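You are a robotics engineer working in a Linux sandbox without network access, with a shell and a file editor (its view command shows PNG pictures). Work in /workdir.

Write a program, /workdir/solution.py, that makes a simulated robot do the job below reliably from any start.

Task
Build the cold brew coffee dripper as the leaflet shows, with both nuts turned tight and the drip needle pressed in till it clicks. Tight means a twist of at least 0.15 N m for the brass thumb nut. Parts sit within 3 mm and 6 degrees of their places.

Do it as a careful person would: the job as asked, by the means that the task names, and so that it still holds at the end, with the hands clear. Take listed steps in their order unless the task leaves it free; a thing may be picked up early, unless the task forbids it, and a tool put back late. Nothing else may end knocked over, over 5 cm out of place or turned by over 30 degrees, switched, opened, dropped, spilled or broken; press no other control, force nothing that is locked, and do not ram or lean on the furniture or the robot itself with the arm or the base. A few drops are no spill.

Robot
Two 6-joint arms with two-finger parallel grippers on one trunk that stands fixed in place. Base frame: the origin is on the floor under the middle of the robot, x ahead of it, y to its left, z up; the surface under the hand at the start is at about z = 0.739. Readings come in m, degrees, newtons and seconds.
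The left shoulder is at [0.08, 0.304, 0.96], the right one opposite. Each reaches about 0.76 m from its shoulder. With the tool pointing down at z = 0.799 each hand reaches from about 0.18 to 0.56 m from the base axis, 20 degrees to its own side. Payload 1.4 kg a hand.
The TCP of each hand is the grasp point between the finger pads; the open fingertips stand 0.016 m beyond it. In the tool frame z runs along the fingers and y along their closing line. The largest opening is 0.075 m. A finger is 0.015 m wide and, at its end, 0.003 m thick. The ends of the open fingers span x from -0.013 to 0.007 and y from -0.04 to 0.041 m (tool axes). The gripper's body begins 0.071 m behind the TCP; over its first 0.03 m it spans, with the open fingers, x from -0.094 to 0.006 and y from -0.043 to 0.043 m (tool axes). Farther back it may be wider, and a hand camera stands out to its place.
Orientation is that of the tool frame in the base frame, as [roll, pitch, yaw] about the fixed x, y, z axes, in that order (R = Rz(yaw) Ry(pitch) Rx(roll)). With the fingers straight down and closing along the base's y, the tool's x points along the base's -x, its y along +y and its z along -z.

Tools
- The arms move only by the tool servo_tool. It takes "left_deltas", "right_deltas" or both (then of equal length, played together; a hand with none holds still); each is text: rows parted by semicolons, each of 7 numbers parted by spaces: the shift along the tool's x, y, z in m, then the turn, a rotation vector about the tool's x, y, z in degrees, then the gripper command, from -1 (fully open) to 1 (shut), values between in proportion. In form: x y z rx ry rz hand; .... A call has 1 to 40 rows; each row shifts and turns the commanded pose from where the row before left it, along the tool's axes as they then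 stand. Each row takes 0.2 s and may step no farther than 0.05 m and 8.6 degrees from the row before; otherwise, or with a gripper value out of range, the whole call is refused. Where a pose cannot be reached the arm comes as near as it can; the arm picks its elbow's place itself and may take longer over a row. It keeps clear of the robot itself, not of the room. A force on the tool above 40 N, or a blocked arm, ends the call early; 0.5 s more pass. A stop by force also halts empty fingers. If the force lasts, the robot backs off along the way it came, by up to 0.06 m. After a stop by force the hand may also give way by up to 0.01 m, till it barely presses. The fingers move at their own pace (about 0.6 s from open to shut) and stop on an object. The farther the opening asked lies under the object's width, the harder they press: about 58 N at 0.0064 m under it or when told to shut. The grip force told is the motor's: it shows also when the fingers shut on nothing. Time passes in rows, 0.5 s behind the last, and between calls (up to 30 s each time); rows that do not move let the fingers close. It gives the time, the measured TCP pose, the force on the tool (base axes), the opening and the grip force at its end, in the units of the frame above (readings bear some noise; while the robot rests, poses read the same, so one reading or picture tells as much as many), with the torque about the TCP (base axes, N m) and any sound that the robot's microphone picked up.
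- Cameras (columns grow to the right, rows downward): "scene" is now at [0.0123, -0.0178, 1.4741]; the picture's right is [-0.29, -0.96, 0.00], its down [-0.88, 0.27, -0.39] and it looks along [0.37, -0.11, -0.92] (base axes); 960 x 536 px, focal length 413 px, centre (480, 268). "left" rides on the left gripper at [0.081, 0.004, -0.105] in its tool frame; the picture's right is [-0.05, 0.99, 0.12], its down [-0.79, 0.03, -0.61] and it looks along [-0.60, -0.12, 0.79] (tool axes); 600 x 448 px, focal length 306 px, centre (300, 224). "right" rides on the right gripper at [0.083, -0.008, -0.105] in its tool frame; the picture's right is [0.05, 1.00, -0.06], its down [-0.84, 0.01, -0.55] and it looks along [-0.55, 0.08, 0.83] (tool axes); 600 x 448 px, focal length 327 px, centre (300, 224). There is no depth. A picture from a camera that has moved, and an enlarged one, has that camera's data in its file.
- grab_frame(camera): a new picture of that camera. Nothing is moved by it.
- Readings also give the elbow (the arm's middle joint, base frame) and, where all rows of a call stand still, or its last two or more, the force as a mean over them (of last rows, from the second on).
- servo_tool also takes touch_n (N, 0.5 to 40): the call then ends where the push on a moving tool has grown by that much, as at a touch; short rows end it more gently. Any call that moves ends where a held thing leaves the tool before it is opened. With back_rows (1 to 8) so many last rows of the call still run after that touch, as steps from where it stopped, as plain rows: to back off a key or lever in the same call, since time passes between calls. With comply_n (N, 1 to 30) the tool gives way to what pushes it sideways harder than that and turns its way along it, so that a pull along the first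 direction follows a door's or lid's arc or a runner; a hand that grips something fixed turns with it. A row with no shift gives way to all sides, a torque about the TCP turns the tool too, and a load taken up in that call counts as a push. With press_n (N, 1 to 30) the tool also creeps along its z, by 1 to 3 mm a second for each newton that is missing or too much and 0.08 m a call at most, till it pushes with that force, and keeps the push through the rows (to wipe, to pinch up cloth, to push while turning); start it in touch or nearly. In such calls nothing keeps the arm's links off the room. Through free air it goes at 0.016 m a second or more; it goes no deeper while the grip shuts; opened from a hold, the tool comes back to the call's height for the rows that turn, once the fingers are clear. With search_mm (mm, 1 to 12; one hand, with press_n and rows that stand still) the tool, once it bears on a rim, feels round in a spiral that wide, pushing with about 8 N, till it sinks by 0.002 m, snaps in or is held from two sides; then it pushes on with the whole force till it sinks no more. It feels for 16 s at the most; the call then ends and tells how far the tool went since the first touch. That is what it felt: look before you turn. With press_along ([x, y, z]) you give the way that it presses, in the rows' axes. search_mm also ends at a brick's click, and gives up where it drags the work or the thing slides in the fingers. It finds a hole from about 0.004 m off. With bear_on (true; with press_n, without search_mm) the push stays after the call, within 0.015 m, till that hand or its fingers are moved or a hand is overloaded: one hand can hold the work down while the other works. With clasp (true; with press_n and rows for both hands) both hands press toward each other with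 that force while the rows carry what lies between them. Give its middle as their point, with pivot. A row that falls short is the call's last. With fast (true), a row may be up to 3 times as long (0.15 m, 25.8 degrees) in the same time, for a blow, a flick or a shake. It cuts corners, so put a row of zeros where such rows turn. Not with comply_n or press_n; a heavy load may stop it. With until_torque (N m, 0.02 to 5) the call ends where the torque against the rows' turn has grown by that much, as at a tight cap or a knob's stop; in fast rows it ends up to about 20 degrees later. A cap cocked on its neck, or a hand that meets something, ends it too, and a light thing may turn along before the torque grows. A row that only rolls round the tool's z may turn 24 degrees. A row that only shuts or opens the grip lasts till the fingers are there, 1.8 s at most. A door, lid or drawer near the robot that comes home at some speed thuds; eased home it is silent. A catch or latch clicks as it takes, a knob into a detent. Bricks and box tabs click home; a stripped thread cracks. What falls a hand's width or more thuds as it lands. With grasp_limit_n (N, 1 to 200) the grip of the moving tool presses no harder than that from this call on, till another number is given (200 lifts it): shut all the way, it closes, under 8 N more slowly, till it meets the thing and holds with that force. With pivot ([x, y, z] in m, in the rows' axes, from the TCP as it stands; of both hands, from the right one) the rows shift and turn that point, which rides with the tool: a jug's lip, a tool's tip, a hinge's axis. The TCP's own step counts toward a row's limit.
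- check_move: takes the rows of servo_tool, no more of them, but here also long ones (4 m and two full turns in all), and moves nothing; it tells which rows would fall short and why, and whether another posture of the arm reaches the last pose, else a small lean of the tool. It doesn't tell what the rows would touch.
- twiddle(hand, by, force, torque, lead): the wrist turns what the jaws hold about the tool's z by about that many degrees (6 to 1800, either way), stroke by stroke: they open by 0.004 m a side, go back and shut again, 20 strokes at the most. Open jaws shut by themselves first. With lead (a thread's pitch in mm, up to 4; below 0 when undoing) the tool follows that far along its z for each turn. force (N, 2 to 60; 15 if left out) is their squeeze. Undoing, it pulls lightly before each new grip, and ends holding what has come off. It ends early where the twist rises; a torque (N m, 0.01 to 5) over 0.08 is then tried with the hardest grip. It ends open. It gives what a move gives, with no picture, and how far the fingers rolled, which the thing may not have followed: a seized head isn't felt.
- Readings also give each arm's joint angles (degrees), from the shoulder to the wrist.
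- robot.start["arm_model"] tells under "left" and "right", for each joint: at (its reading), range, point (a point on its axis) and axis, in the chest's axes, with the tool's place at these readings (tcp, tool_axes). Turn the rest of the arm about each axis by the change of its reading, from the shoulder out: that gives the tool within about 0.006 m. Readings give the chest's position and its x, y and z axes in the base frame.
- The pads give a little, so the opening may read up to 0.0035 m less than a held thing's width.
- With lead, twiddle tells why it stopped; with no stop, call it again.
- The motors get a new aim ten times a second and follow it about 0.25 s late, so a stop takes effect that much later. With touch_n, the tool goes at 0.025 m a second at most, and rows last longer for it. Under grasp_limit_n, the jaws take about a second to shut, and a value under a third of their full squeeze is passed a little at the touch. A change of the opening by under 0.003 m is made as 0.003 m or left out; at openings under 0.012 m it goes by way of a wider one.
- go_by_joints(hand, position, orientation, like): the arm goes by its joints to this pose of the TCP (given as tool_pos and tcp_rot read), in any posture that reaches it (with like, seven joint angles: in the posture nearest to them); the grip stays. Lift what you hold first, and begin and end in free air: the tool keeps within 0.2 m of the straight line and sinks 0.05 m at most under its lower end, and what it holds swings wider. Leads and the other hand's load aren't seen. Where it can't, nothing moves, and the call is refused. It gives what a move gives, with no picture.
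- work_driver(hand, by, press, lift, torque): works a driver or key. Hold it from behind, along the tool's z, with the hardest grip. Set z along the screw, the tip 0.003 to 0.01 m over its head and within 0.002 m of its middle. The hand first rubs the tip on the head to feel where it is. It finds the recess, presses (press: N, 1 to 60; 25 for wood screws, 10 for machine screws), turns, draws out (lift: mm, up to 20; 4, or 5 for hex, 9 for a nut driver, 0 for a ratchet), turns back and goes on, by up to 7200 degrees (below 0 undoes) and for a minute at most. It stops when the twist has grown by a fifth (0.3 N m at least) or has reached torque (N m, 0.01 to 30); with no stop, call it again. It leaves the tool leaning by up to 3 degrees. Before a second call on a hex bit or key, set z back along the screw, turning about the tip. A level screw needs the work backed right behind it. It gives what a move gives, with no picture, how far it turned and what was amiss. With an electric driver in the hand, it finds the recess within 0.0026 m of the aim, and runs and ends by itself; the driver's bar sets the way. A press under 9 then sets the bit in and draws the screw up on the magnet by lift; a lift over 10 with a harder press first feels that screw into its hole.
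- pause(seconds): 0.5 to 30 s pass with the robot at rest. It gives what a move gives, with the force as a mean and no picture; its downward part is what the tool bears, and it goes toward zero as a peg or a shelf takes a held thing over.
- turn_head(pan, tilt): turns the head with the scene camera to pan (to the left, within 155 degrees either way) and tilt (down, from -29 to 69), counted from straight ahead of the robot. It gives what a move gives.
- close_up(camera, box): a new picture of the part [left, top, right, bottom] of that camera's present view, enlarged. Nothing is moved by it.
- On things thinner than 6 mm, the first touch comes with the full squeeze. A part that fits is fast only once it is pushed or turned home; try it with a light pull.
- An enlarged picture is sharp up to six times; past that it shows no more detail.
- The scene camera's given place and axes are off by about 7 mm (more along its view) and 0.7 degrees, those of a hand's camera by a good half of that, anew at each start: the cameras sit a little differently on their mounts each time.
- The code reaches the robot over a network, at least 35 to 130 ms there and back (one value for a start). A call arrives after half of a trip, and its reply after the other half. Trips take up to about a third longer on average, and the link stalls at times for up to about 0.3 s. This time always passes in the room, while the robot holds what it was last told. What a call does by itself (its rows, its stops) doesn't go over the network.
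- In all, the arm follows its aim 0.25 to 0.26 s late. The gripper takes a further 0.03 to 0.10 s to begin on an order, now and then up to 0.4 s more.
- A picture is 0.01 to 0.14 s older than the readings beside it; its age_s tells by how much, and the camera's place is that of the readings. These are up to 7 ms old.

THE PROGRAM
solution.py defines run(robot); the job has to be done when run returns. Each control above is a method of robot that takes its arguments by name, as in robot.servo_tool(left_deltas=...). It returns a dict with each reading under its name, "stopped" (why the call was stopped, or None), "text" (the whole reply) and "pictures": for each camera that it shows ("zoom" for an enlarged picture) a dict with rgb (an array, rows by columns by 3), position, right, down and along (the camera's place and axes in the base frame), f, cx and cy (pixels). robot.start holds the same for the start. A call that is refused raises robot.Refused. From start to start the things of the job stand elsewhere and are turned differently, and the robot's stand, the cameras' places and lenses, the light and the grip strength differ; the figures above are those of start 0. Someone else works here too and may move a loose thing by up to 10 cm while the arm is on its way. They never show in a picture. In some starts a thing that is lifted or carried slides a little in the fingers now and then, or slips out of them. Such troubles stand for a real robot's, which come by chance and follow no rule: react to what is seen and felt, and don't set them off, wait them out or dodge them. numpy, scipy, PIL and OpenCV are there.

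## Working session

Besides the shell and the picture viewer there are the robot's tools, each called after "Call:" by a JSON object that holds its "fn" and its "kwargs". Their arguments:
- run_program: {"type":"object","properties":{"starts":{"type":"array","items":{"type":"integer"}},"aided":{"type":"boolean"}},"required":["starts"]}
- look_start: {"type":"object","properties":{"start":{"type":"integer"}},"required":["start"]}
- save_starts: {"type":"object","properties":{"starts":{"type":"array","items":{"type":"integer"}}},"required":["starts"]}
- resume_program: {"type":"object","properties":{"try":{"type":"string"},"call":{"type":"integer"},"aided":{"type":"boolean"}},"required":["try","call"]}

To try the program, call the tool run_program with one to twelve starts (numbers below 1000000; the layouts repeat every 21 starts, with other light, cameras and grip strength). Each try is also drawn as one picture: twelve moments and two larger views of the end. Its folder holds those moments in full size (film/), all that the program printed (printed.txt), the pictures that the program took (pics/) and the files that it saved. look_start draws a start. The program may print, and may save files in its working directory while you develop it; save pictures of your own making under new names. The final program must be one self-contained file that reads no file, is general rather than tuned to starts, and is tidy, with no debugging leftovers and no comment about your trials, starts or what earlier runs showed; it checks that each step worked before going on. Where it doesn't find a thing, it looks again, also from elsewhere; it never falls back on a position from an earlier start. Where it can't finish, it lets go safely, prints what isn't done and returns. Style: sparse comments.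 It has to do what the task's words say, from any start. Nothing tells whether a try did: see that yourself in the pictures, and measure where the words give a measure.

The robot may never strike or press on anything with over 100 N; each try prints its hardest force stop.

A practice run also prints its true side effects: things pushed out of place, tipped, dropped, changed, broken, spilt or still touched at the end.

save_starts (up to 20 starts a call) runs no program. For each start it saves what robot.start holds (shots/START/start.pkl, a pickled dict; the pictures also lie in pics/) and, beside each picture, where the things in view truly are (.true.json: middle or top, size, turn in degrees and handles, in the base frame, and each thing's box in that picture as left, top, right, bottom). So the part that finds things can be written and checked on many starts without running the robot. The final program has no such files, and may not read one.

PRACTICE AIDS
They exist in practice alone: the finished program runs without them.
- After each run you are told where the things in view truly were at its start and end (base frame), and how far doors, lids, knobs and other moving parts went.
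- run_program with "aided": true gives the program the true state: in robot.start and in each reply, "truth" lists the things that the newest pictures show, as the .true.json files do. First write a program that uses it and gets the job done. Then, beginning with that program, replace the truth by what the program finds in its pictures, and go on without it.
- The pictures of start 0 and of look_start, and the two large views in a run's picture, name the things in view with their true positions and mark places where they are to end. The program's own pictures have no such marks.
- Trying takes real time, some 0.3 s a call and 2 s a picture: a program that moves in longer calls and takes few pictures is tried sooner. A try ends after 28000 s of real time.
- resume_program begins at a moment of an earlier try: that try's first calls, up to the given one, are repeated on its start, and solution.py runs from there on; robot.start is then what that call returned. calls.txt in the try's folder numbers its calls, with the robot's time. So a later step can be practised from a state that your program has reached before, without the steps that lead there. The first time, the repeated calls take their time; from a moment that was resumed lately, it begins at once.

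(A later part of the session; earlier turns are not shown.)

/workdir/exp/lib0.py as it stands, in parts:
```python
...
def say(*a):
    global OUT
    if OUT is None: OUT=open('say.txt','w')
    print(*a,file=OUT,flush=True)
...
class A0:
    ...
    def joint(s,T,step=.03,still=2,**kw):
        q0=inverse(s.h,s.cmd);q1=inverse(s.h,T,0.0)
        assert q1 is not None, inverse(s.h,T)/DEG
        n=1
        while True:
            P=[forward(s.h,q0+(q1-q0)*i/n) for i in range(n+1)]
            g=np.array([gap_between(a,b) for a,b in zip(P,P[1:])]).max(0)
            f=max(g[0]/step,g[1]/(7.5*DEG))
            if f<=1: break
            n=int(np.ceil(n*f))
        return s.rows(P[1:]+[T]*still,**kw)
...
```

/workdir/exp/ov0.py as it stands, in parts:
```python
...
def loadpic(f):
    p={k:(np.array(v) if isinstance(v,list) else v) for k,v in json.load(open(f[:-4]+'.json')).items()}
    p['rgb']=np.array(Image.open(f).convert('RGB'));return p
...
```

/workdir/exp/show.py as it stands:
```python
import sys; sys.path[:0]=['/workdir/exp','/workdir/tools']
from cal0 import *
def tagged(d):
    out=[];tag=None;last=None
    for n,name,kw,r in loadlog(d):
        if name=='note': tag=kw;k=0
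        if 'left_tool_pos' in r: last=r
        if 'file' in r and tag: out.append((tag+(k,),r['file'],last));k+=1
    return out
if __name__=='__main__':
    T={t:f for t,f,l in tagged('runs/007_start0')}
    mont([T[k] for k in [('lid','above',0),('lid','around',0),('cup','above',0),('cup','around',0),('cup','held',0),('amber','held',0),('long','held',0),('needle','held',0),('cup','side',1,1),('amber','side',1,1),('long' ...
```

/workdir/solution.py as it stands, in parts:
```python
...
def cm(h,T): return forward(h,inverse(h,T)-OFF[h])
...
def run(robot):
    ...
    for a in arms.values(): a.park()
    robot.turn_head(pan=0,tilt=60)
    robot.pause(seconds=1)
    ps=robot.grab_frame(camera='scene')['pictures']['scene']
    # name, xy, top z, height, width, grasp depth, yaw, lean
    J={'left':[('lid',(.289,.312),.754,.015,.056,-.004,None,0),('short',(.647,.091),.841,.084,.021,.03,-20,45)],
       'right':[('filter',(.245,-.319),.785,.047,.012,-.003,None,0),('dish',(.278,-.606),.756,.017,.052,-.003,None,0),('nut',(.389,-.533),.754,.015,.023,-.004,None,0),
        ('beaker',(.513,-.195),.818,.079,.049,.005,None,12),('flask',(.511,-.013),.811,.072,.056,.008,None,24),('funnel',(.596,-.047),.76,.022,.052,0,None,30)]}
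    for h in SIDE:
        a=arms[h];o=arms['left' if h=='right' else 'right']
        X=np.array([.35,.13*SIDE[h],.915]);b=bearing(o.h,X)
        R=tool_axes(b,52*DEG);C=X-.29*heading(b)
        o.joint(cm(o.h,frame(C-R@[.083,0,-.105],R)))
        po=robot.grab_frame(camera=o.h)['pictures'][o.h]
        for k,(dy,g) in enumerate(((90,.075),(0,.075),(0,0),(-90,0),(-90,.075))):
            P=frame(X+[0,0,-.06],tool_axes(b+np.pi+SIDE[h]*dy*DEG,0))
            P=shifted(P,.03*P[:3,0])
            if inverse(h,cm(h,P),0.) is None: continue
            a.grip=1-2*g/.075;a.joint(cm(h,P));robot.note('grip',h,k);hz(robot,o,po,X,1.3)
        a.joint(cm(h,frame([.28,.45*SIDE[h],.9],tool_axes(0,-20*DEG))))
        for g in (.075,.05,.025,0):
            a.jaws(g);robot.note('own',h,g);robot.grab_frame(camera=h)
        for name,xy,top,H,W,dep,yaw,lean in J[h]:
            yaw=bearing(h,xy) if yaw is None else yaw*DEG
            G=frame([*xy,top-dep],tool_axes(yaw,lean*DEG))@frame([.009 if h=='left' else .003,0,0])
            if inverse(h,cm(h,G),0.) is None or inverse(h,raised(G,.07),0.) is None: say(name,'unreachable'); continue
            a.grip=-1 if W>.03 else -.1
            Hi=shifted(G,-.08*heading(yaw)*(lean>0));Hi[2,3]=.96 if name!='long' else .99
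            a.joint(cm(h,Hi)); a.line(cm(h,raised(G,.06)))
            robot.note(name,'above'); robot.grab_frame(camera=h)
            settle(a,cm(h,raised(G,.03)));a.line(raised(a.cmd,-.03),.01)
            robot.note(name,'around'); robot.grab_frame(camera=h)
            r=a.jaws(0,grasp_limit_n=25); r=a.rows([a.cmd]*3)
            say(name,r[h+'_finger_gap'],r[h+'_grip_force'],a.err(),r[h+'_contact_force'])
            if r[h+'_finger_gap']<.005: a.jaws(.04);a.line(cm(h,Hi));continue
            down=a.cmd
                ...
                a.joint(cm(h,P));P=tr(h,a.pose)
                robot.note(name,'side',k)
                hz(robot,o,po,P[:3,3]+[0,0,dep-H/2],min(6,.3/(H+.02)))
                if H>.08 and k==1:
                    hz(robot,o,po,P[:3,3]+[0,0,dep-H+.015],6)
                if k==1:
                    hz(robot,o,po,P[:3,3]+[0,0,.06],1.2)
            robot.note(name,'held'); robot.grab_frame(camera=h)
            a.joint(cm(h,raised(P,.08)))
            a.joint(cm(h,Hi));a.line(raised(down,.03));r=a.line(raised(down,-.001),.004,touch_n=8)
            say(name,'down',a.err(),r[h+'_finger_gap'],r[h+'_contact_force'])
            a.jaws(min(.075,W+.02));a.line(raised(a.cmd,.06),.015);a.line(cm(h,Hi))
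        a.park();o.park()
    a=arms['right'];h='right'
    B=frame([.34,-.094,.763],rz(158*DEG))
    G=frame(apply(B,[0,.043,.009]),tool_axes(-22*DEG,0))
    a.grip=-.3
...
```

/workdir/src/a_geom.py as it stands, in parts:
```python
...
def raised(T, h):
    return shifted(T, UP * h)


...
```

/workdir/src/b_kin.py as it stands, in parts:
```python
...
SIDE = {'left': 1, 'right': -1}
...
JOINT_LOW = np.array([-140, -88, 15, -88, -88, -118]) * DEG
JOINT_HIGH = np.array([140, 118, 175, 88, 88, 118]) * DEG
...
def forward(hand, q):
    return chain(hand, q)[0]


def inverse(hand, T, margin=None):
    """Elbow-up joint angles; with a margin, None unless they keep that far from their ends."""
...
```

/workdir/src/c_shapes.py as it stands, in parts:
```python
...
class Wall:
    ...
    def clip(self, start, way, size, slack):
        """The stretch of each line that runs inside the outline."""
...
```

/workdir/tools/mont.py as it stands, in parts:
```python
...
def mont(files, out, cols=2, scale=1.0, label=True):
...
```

```bash
cd /workdir
python3 - <<'EOF'
s=open('solution.py').read()
s=s.replace("    for h in SIDE:\n        a=arms[h];o","    for h in ['right']:\n        a=arms[h];o")
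s=s.replace("in J[h]:","in J[h][2:]:")
s=s.replace("((90,.075),(0,.075),(0,0),(-90,0),(-90,.075))","()").replace("for g in (.075,.05,.025,0):","for g in ():")
s=s.replace("Hi[2,3]=.96 if name!='long' else .99","Hi[2,3]=.91")
s=s.replace("a.joint(cm(h,raised(P,.08)))","a.joint(cm(h,raised(P,.06)))")
open('solution.py','w').write(s)
s=open('exp/lib0.py').read()
s=s.replace("""        assert q1 is not None, inverse(s.h,T)/DEG
""","""        if q1 is None:
            say('clip',inverse(s.h,T)/DEG);q1=np.clip(inverse(s.h,T),JOINT_LOW+.02,JOINT_HIGH-.02);T=forward(s.h,q1)
""")
open('exp/lib0.py','w').write(s)
EOF
```

```text
(no output)
```

Call:
{"fn": "run_program", "kwargs": {"starts": [0], "aided": true}}

```text
start 0: the program crashed; ended at 220 s after 140 calls; force stops 0; side effects: the hand isn't clear of ct base; picture: runs/009_start0/film.png
truly, at the start (base frame, m): dripper base middle [0.34, -0.094, 0.751], turned 158.0 degrees; long post middle [0.594, 0.16, 0.817], turned 37.0 degrees; short post middle [0.621, 0.126, 0.799], turned -153.0 degrees; long post middle [0.568, 0.194, 0.817], turned 132.0 degrees; short post middle [0.647, 0.091, 0.799], turned -153.0 degrees; dripper shelf middle [0.404, -0.267, 0.759], turned 22.0 degrees; dripper shelf middle [0.417, -0.369, 0.759], turned 7.0 degrees; cork cup middle [0.363, 0.232, 0.754], turned 92.0 degrees; coffee beaker middle [0.513, -0.195, 0.778], turned -154.0 degrees; beaker funnel middle [0.596, -0.047, 0.749], turned 152.0 degrees; amber grounds glass middle [0.333, 0.144, 0.768], turned -126.0 degrees; steel filter middle [0.245, -0.319, 0.762], turned -57.0 degrees; shower dish middle [0.278, -0.606, 0.747], turned -30.0 degrees; blue water flask middle [0.511, -0.013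, 0.775], turned -23.0 degrees; flask lid middle [0.289, 0.312, 0.746], turned 169.0 degrees; brass thumb nut middle [0.389, -0.533, 0.746], turned 91.0 degrees
truly, at the end (base frame, m): dripper base middle [0.304, -0.016, 0.751], turned -148.0 degrees; long post middle [0.594, 0.16, 0.817], turned 37.0 degrees; short post middle [0.621, 0.126, 0.799], turned -153.0 degrees; long post middle [0.568, 0.194, 0.817], turned 132.0 degrees; short post middle [0.647, 0.091, 0.799], turned -153.0 degrees; dripper shelf middle [0.404, -0.267, 0.759], turned 22.0 degrees; dripper shelf middle [0.417, -0.369, 0.759], turned 7.0 degrees; cork cup middle [0.363, 0.232, 0.754], turned 92.0 degrees; coffee beaker middle [0.512, -0.198, 0.778], turned -155.0 degrees; beaker funnel middle [0.589, -0.051, 0.749], turned 151.0 degrees; amber grounds glass middle [0.333, 0.144, 0.768], turned -126.0 degrees; steel filter middle [0.245, -0.319, 0.762], turned -57.0 degrees; shower dish middle [0.278, -0.606, 0.747], turned -30.0 degrees; blue water flask middle [0.507, -0.016, 0.775], turned -24.0 degrees; flask lid middle [0.289, 0.312, 0.746], turned 169.0 degrees; brass thumb nut middle [0.391, -0.535, 0.746], turned 91.0 degrees
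Traceback (most recent call last):
  File "solution.py", line 78, in run
    r=a.line(raised(a.cmd,.004),.004,still=4);say('lift',a.err(),r[h+'_mean force'],r[h+'_ft_torque'],r[h+'_finger_gap'])
                                                                 ~^^^^^^^^^^^^^^^^^
KeyError: 'right_mean force'
```

```bash
cd /workdir; grep -v '^left_\|^chest\|^head' runs/009_start0/say.txt
```

```text
nut 0.0224 20.9 [-3.14 -0.08 -0.52 -0.07  0.46  0.29] [3.1, -2.5, -0.1]
nut down [-1.34 -1.18  2.48 -0.64  0.4   0.2 ] 0.0224 [-0.2, 0.8, 2.4]
beaker 0.0476 22.2 [0.38 1.13 0.32 0.16 0.08 0.49] [-4.8, -1.1, -0.2]
beaker down [-1.62 -1.27  0.92 -0.17  0.33 -0.56] 0.0476 [-7.7, -1.3, 0.7]
flask 0.0549 21.8 [ 0.02 -0.44  1.72 -0.18  0.22 -0.57] [1.6, 1.3, 2.8]
flask down [-2.48 -2.64  2.82 -0.56  0.7  -0.81] 0.0549 [-0.8, 0.7, 4.0]
funnel 0.0512 20.9 [ 6.    4.83  5.83  1.31 -1.16 -0.33] [-9.8, -3.9, 3.4]
STOP stopped in row 10 (right hand): the force on the tool changed by as much as was asked; the commanded pose now lies on the row's line, as far along as the tool got [ 0.5   0.73  8.23 -0.12  0.11 -0.81]
funnel down [0. 0. 0. 0. 0. 0.] 0.0512 [-1.2, 0.0, 1.7]
base time_s: 194.8
right_tool_pos: [0.3245, -0.1342, 0.7742]
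right_tcp_rot: [-177.9, -0.6, 154.9]
right_contact_force: [-1.1, -0.5, 3.9]
right_mean force: [-1.74, -1.62, 3.36]
right_ft_torque: [0.1, -0.24, 0.08]
right_finger_gap: 0.0291
right_grip_force: 58.0
right_joint angles: [26.2, 32.1, 0.0, 114.0, 35.9, 90.8, 51.3]
right_elbow: [0.204, -0.2291, 1.1841]
right joints allow a turn about the tool's z of: [60.0, -180.0]
drag [-1.89 -7.79  3.01 -2.23  0.65 -3.36] [2.7, -6.9, 5.3] [0.54, -0.07, -0.76] 0.0292
drag [  2.81 -13.59   2.21  -4.23  -1.19  -4.23] [3.9, -6.1, 6.4] [0.24, -0.07, -0.89] 0.0298
drag [  6.61 -17.09   2.11  -5.23  -2.26  -4.18] [2.3, -7.2, 6.0] [0.1, -0.18, -0.9] 0.0303
drag [  9.31 -18.89   2.41  -5.91  -3.09  -4.02] [-0.1, -9.2, 7.7] [0.0, -0.27, -0.88] 0.0308
drag [ 11.71 -19.49   3.21  -6.08  -3.79  -3.53] [3.8, -9.3, 6.6] [-0.1, -0.31, -0.84] 0.0309
drag [ 12.81 -19.79   3.91  -6.04  -4.3   -3.72] [2.1, -8.7, 5.9] [0.11, -0.23, -0.87] 0.0308
drag [ 13.91 -19.39   4.11  -5.82  -4.69  -4.1 ] [5.9, -8.7, 6.5] [0.14, -0.09, -0.9] 0.0303
drag [ 14.71 -19.19   4.31  -5.79  -4.89  -3.86] [4.2, -8.5, 5.1] [0.04, -0.28, -0.8] 0.0299
lift [ 14.71 -15.99   1.61  -4.85  -4.7   -2.46] [9.81, -1.98, 1.32] [-0.07, -0.15, -0.62] 0.0296
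lift [ 14.01 -12.89  -1.29  -3.72  -4.03  -1.34] [6.18, -3.59, -3.16] [-0.15, -0.06, -0.34] 0.0292
lift [11.31 -9.39 -3.69 -2.7  -3.36 -0.71] [5.56, -2.08, -8.21] [-0.03, -0.05, -0.19] 0.0291
lift [ 9.31 -6.49 -5.79 -2.05 -2.88 -0.5 ] [3.59, -1.87, -10.88] [-0.08, -0.15, -0.13] 0.0291
lift [ 9.41 -6.19 -6.79 -2.02 -2.75 -0.59] [2.99, -1.35, -13.0] [-0.22, -0.25, -0.11] 0.0291
lift [ 8.81 -4.99 -5.39 -1.67 -2.55 -0.49] [3.11, -0.48, -11.82] [-0.09, -0.05, -0.14] 0.0289
STOP stopped in row 3 (right hand): the held thing left the tool; the commanded pose is now the measured one [ 0.61 -3.19 -1.89 -0.73 -0.17 -0.25]
```

```bash
cd /workdir
python3 - <<'EOF'
import sys; sys.path[:0]=['/workdir/exp','/workdir/tools']
from show import *
T={t:f for d in ('008','009') for t,f,l in tagged(f'runs/{d}_start0')}
K=[(n,'side',k,0) for n in ('lid','filter','dish','nut','beaker','flask','funnel') for k in (0,2)]+[('short','side',0,0),('flask','side',1,0)]
mont([(255*(loadpic(T[k])['rgb'][::-1,::-1]/255)**.6).astype('u1') for k in K],'pics/a.png',4,.8)
K=[k for k in T if k[0]=='grip'];print(K)
K=[k for k in K if k[1]=='right']+[('own','right',g,0) for g in (.075,.025,0)]
mont([(255*(loadpic(T[k])['rgb'][::-1,::-1]/255)**.5).astype('u1') for k in K],'pics/b.png',3,1)
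EOF
```

```text
[('grip', 'left', 0, 0), ('grip', 'left', 1, 0), ('grip', 'left', 2, 0), ('grip', 'right', 0, 0), ('grip', 'right', 1, 0), ('grip', 'right', 2, 0)]
```

View /workdir/pics/a.png

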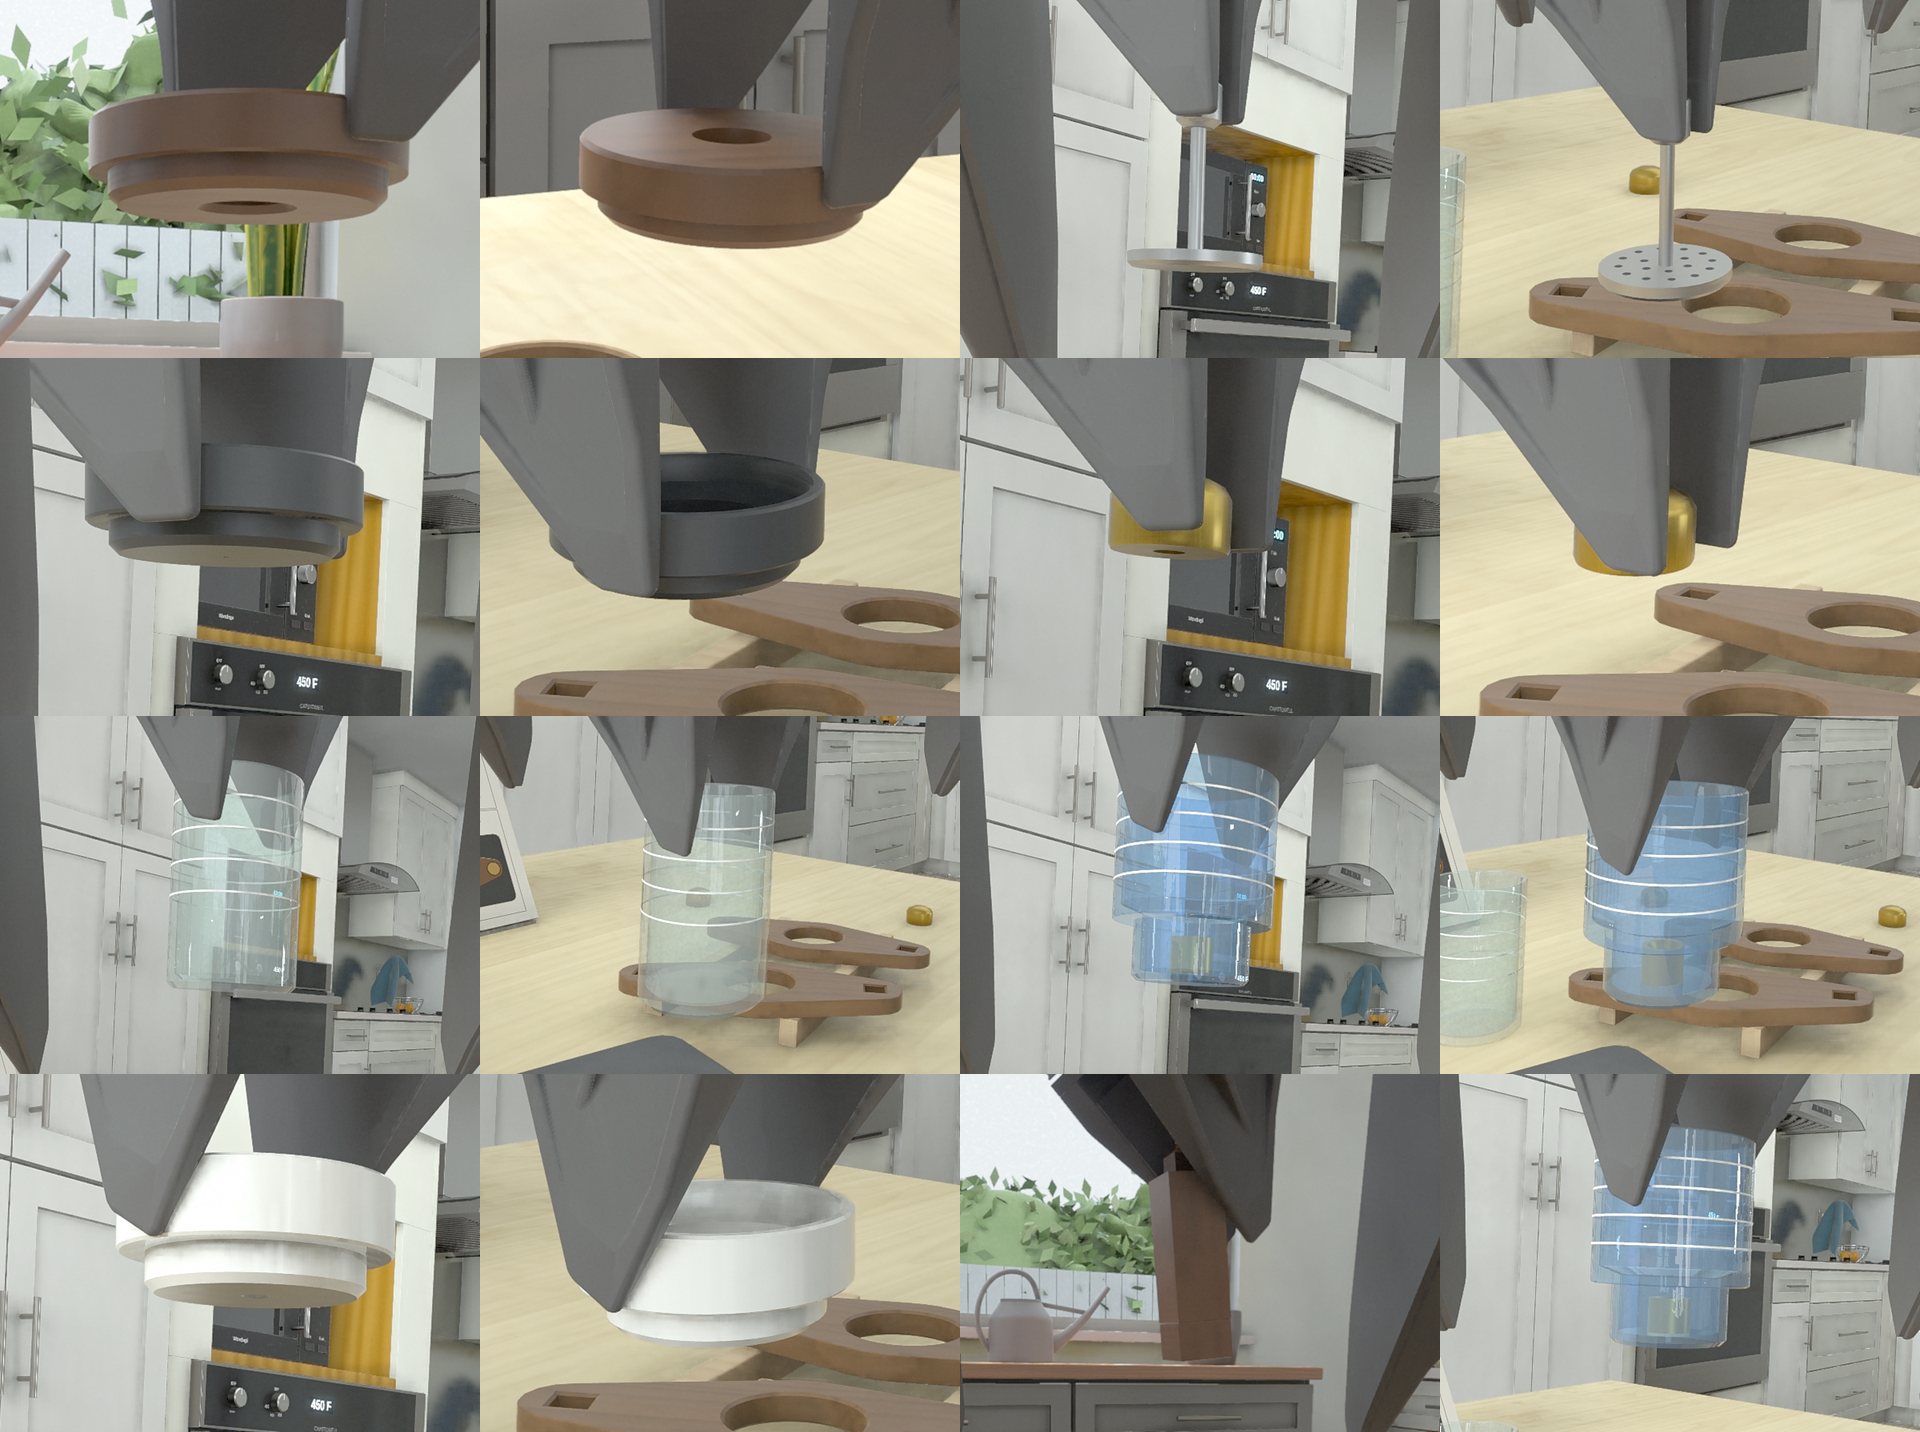

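View /workdir/pics/b.png

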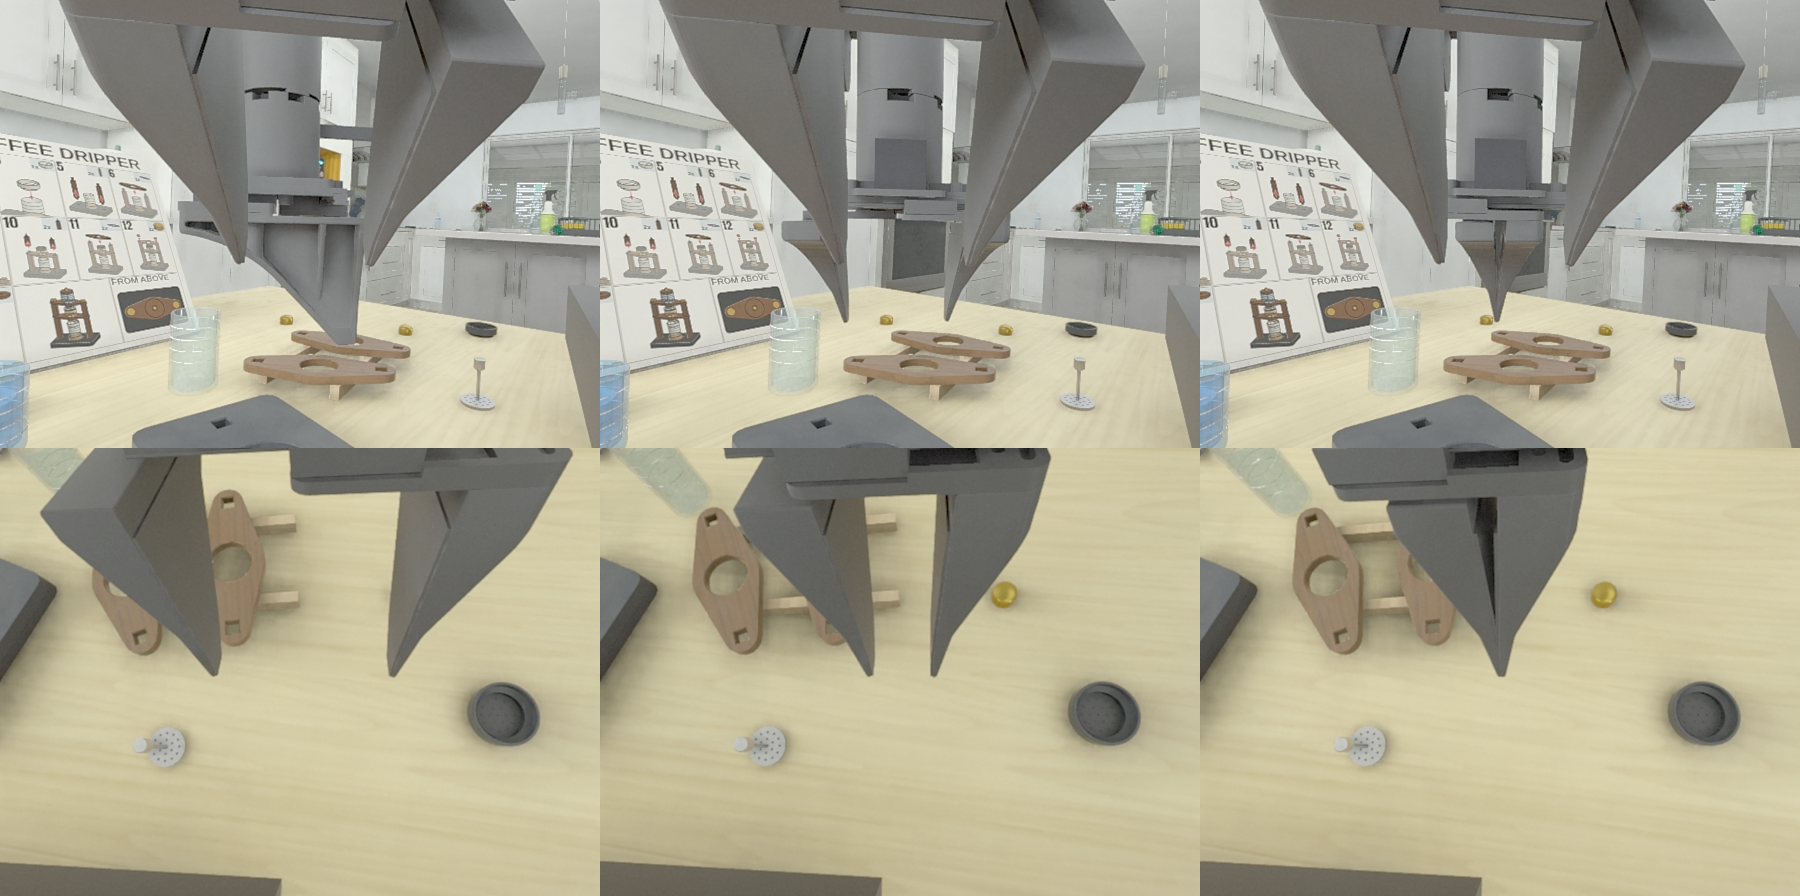

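```bash
cd /workdir && ls && wc -l src/*.py exp/*.py tools/*.py
```

```text
exp
pics
runs
shots
solution.py
src
start0
tools
   94 src/a_geom.py
   67 src/b_kin.py
  148 src/c_shapes.py
  191 src/d_fit.py
   35 exp/cal0.py
   36 exp/cal1.py
   88 exp/lib0.py
   18 exp/ov0.py
   20 exp/rect.py
   12 exp/show.py
   24 tools/k0.py
   39 tools/lay.py
   14 tools/mont.py
  786 total
```

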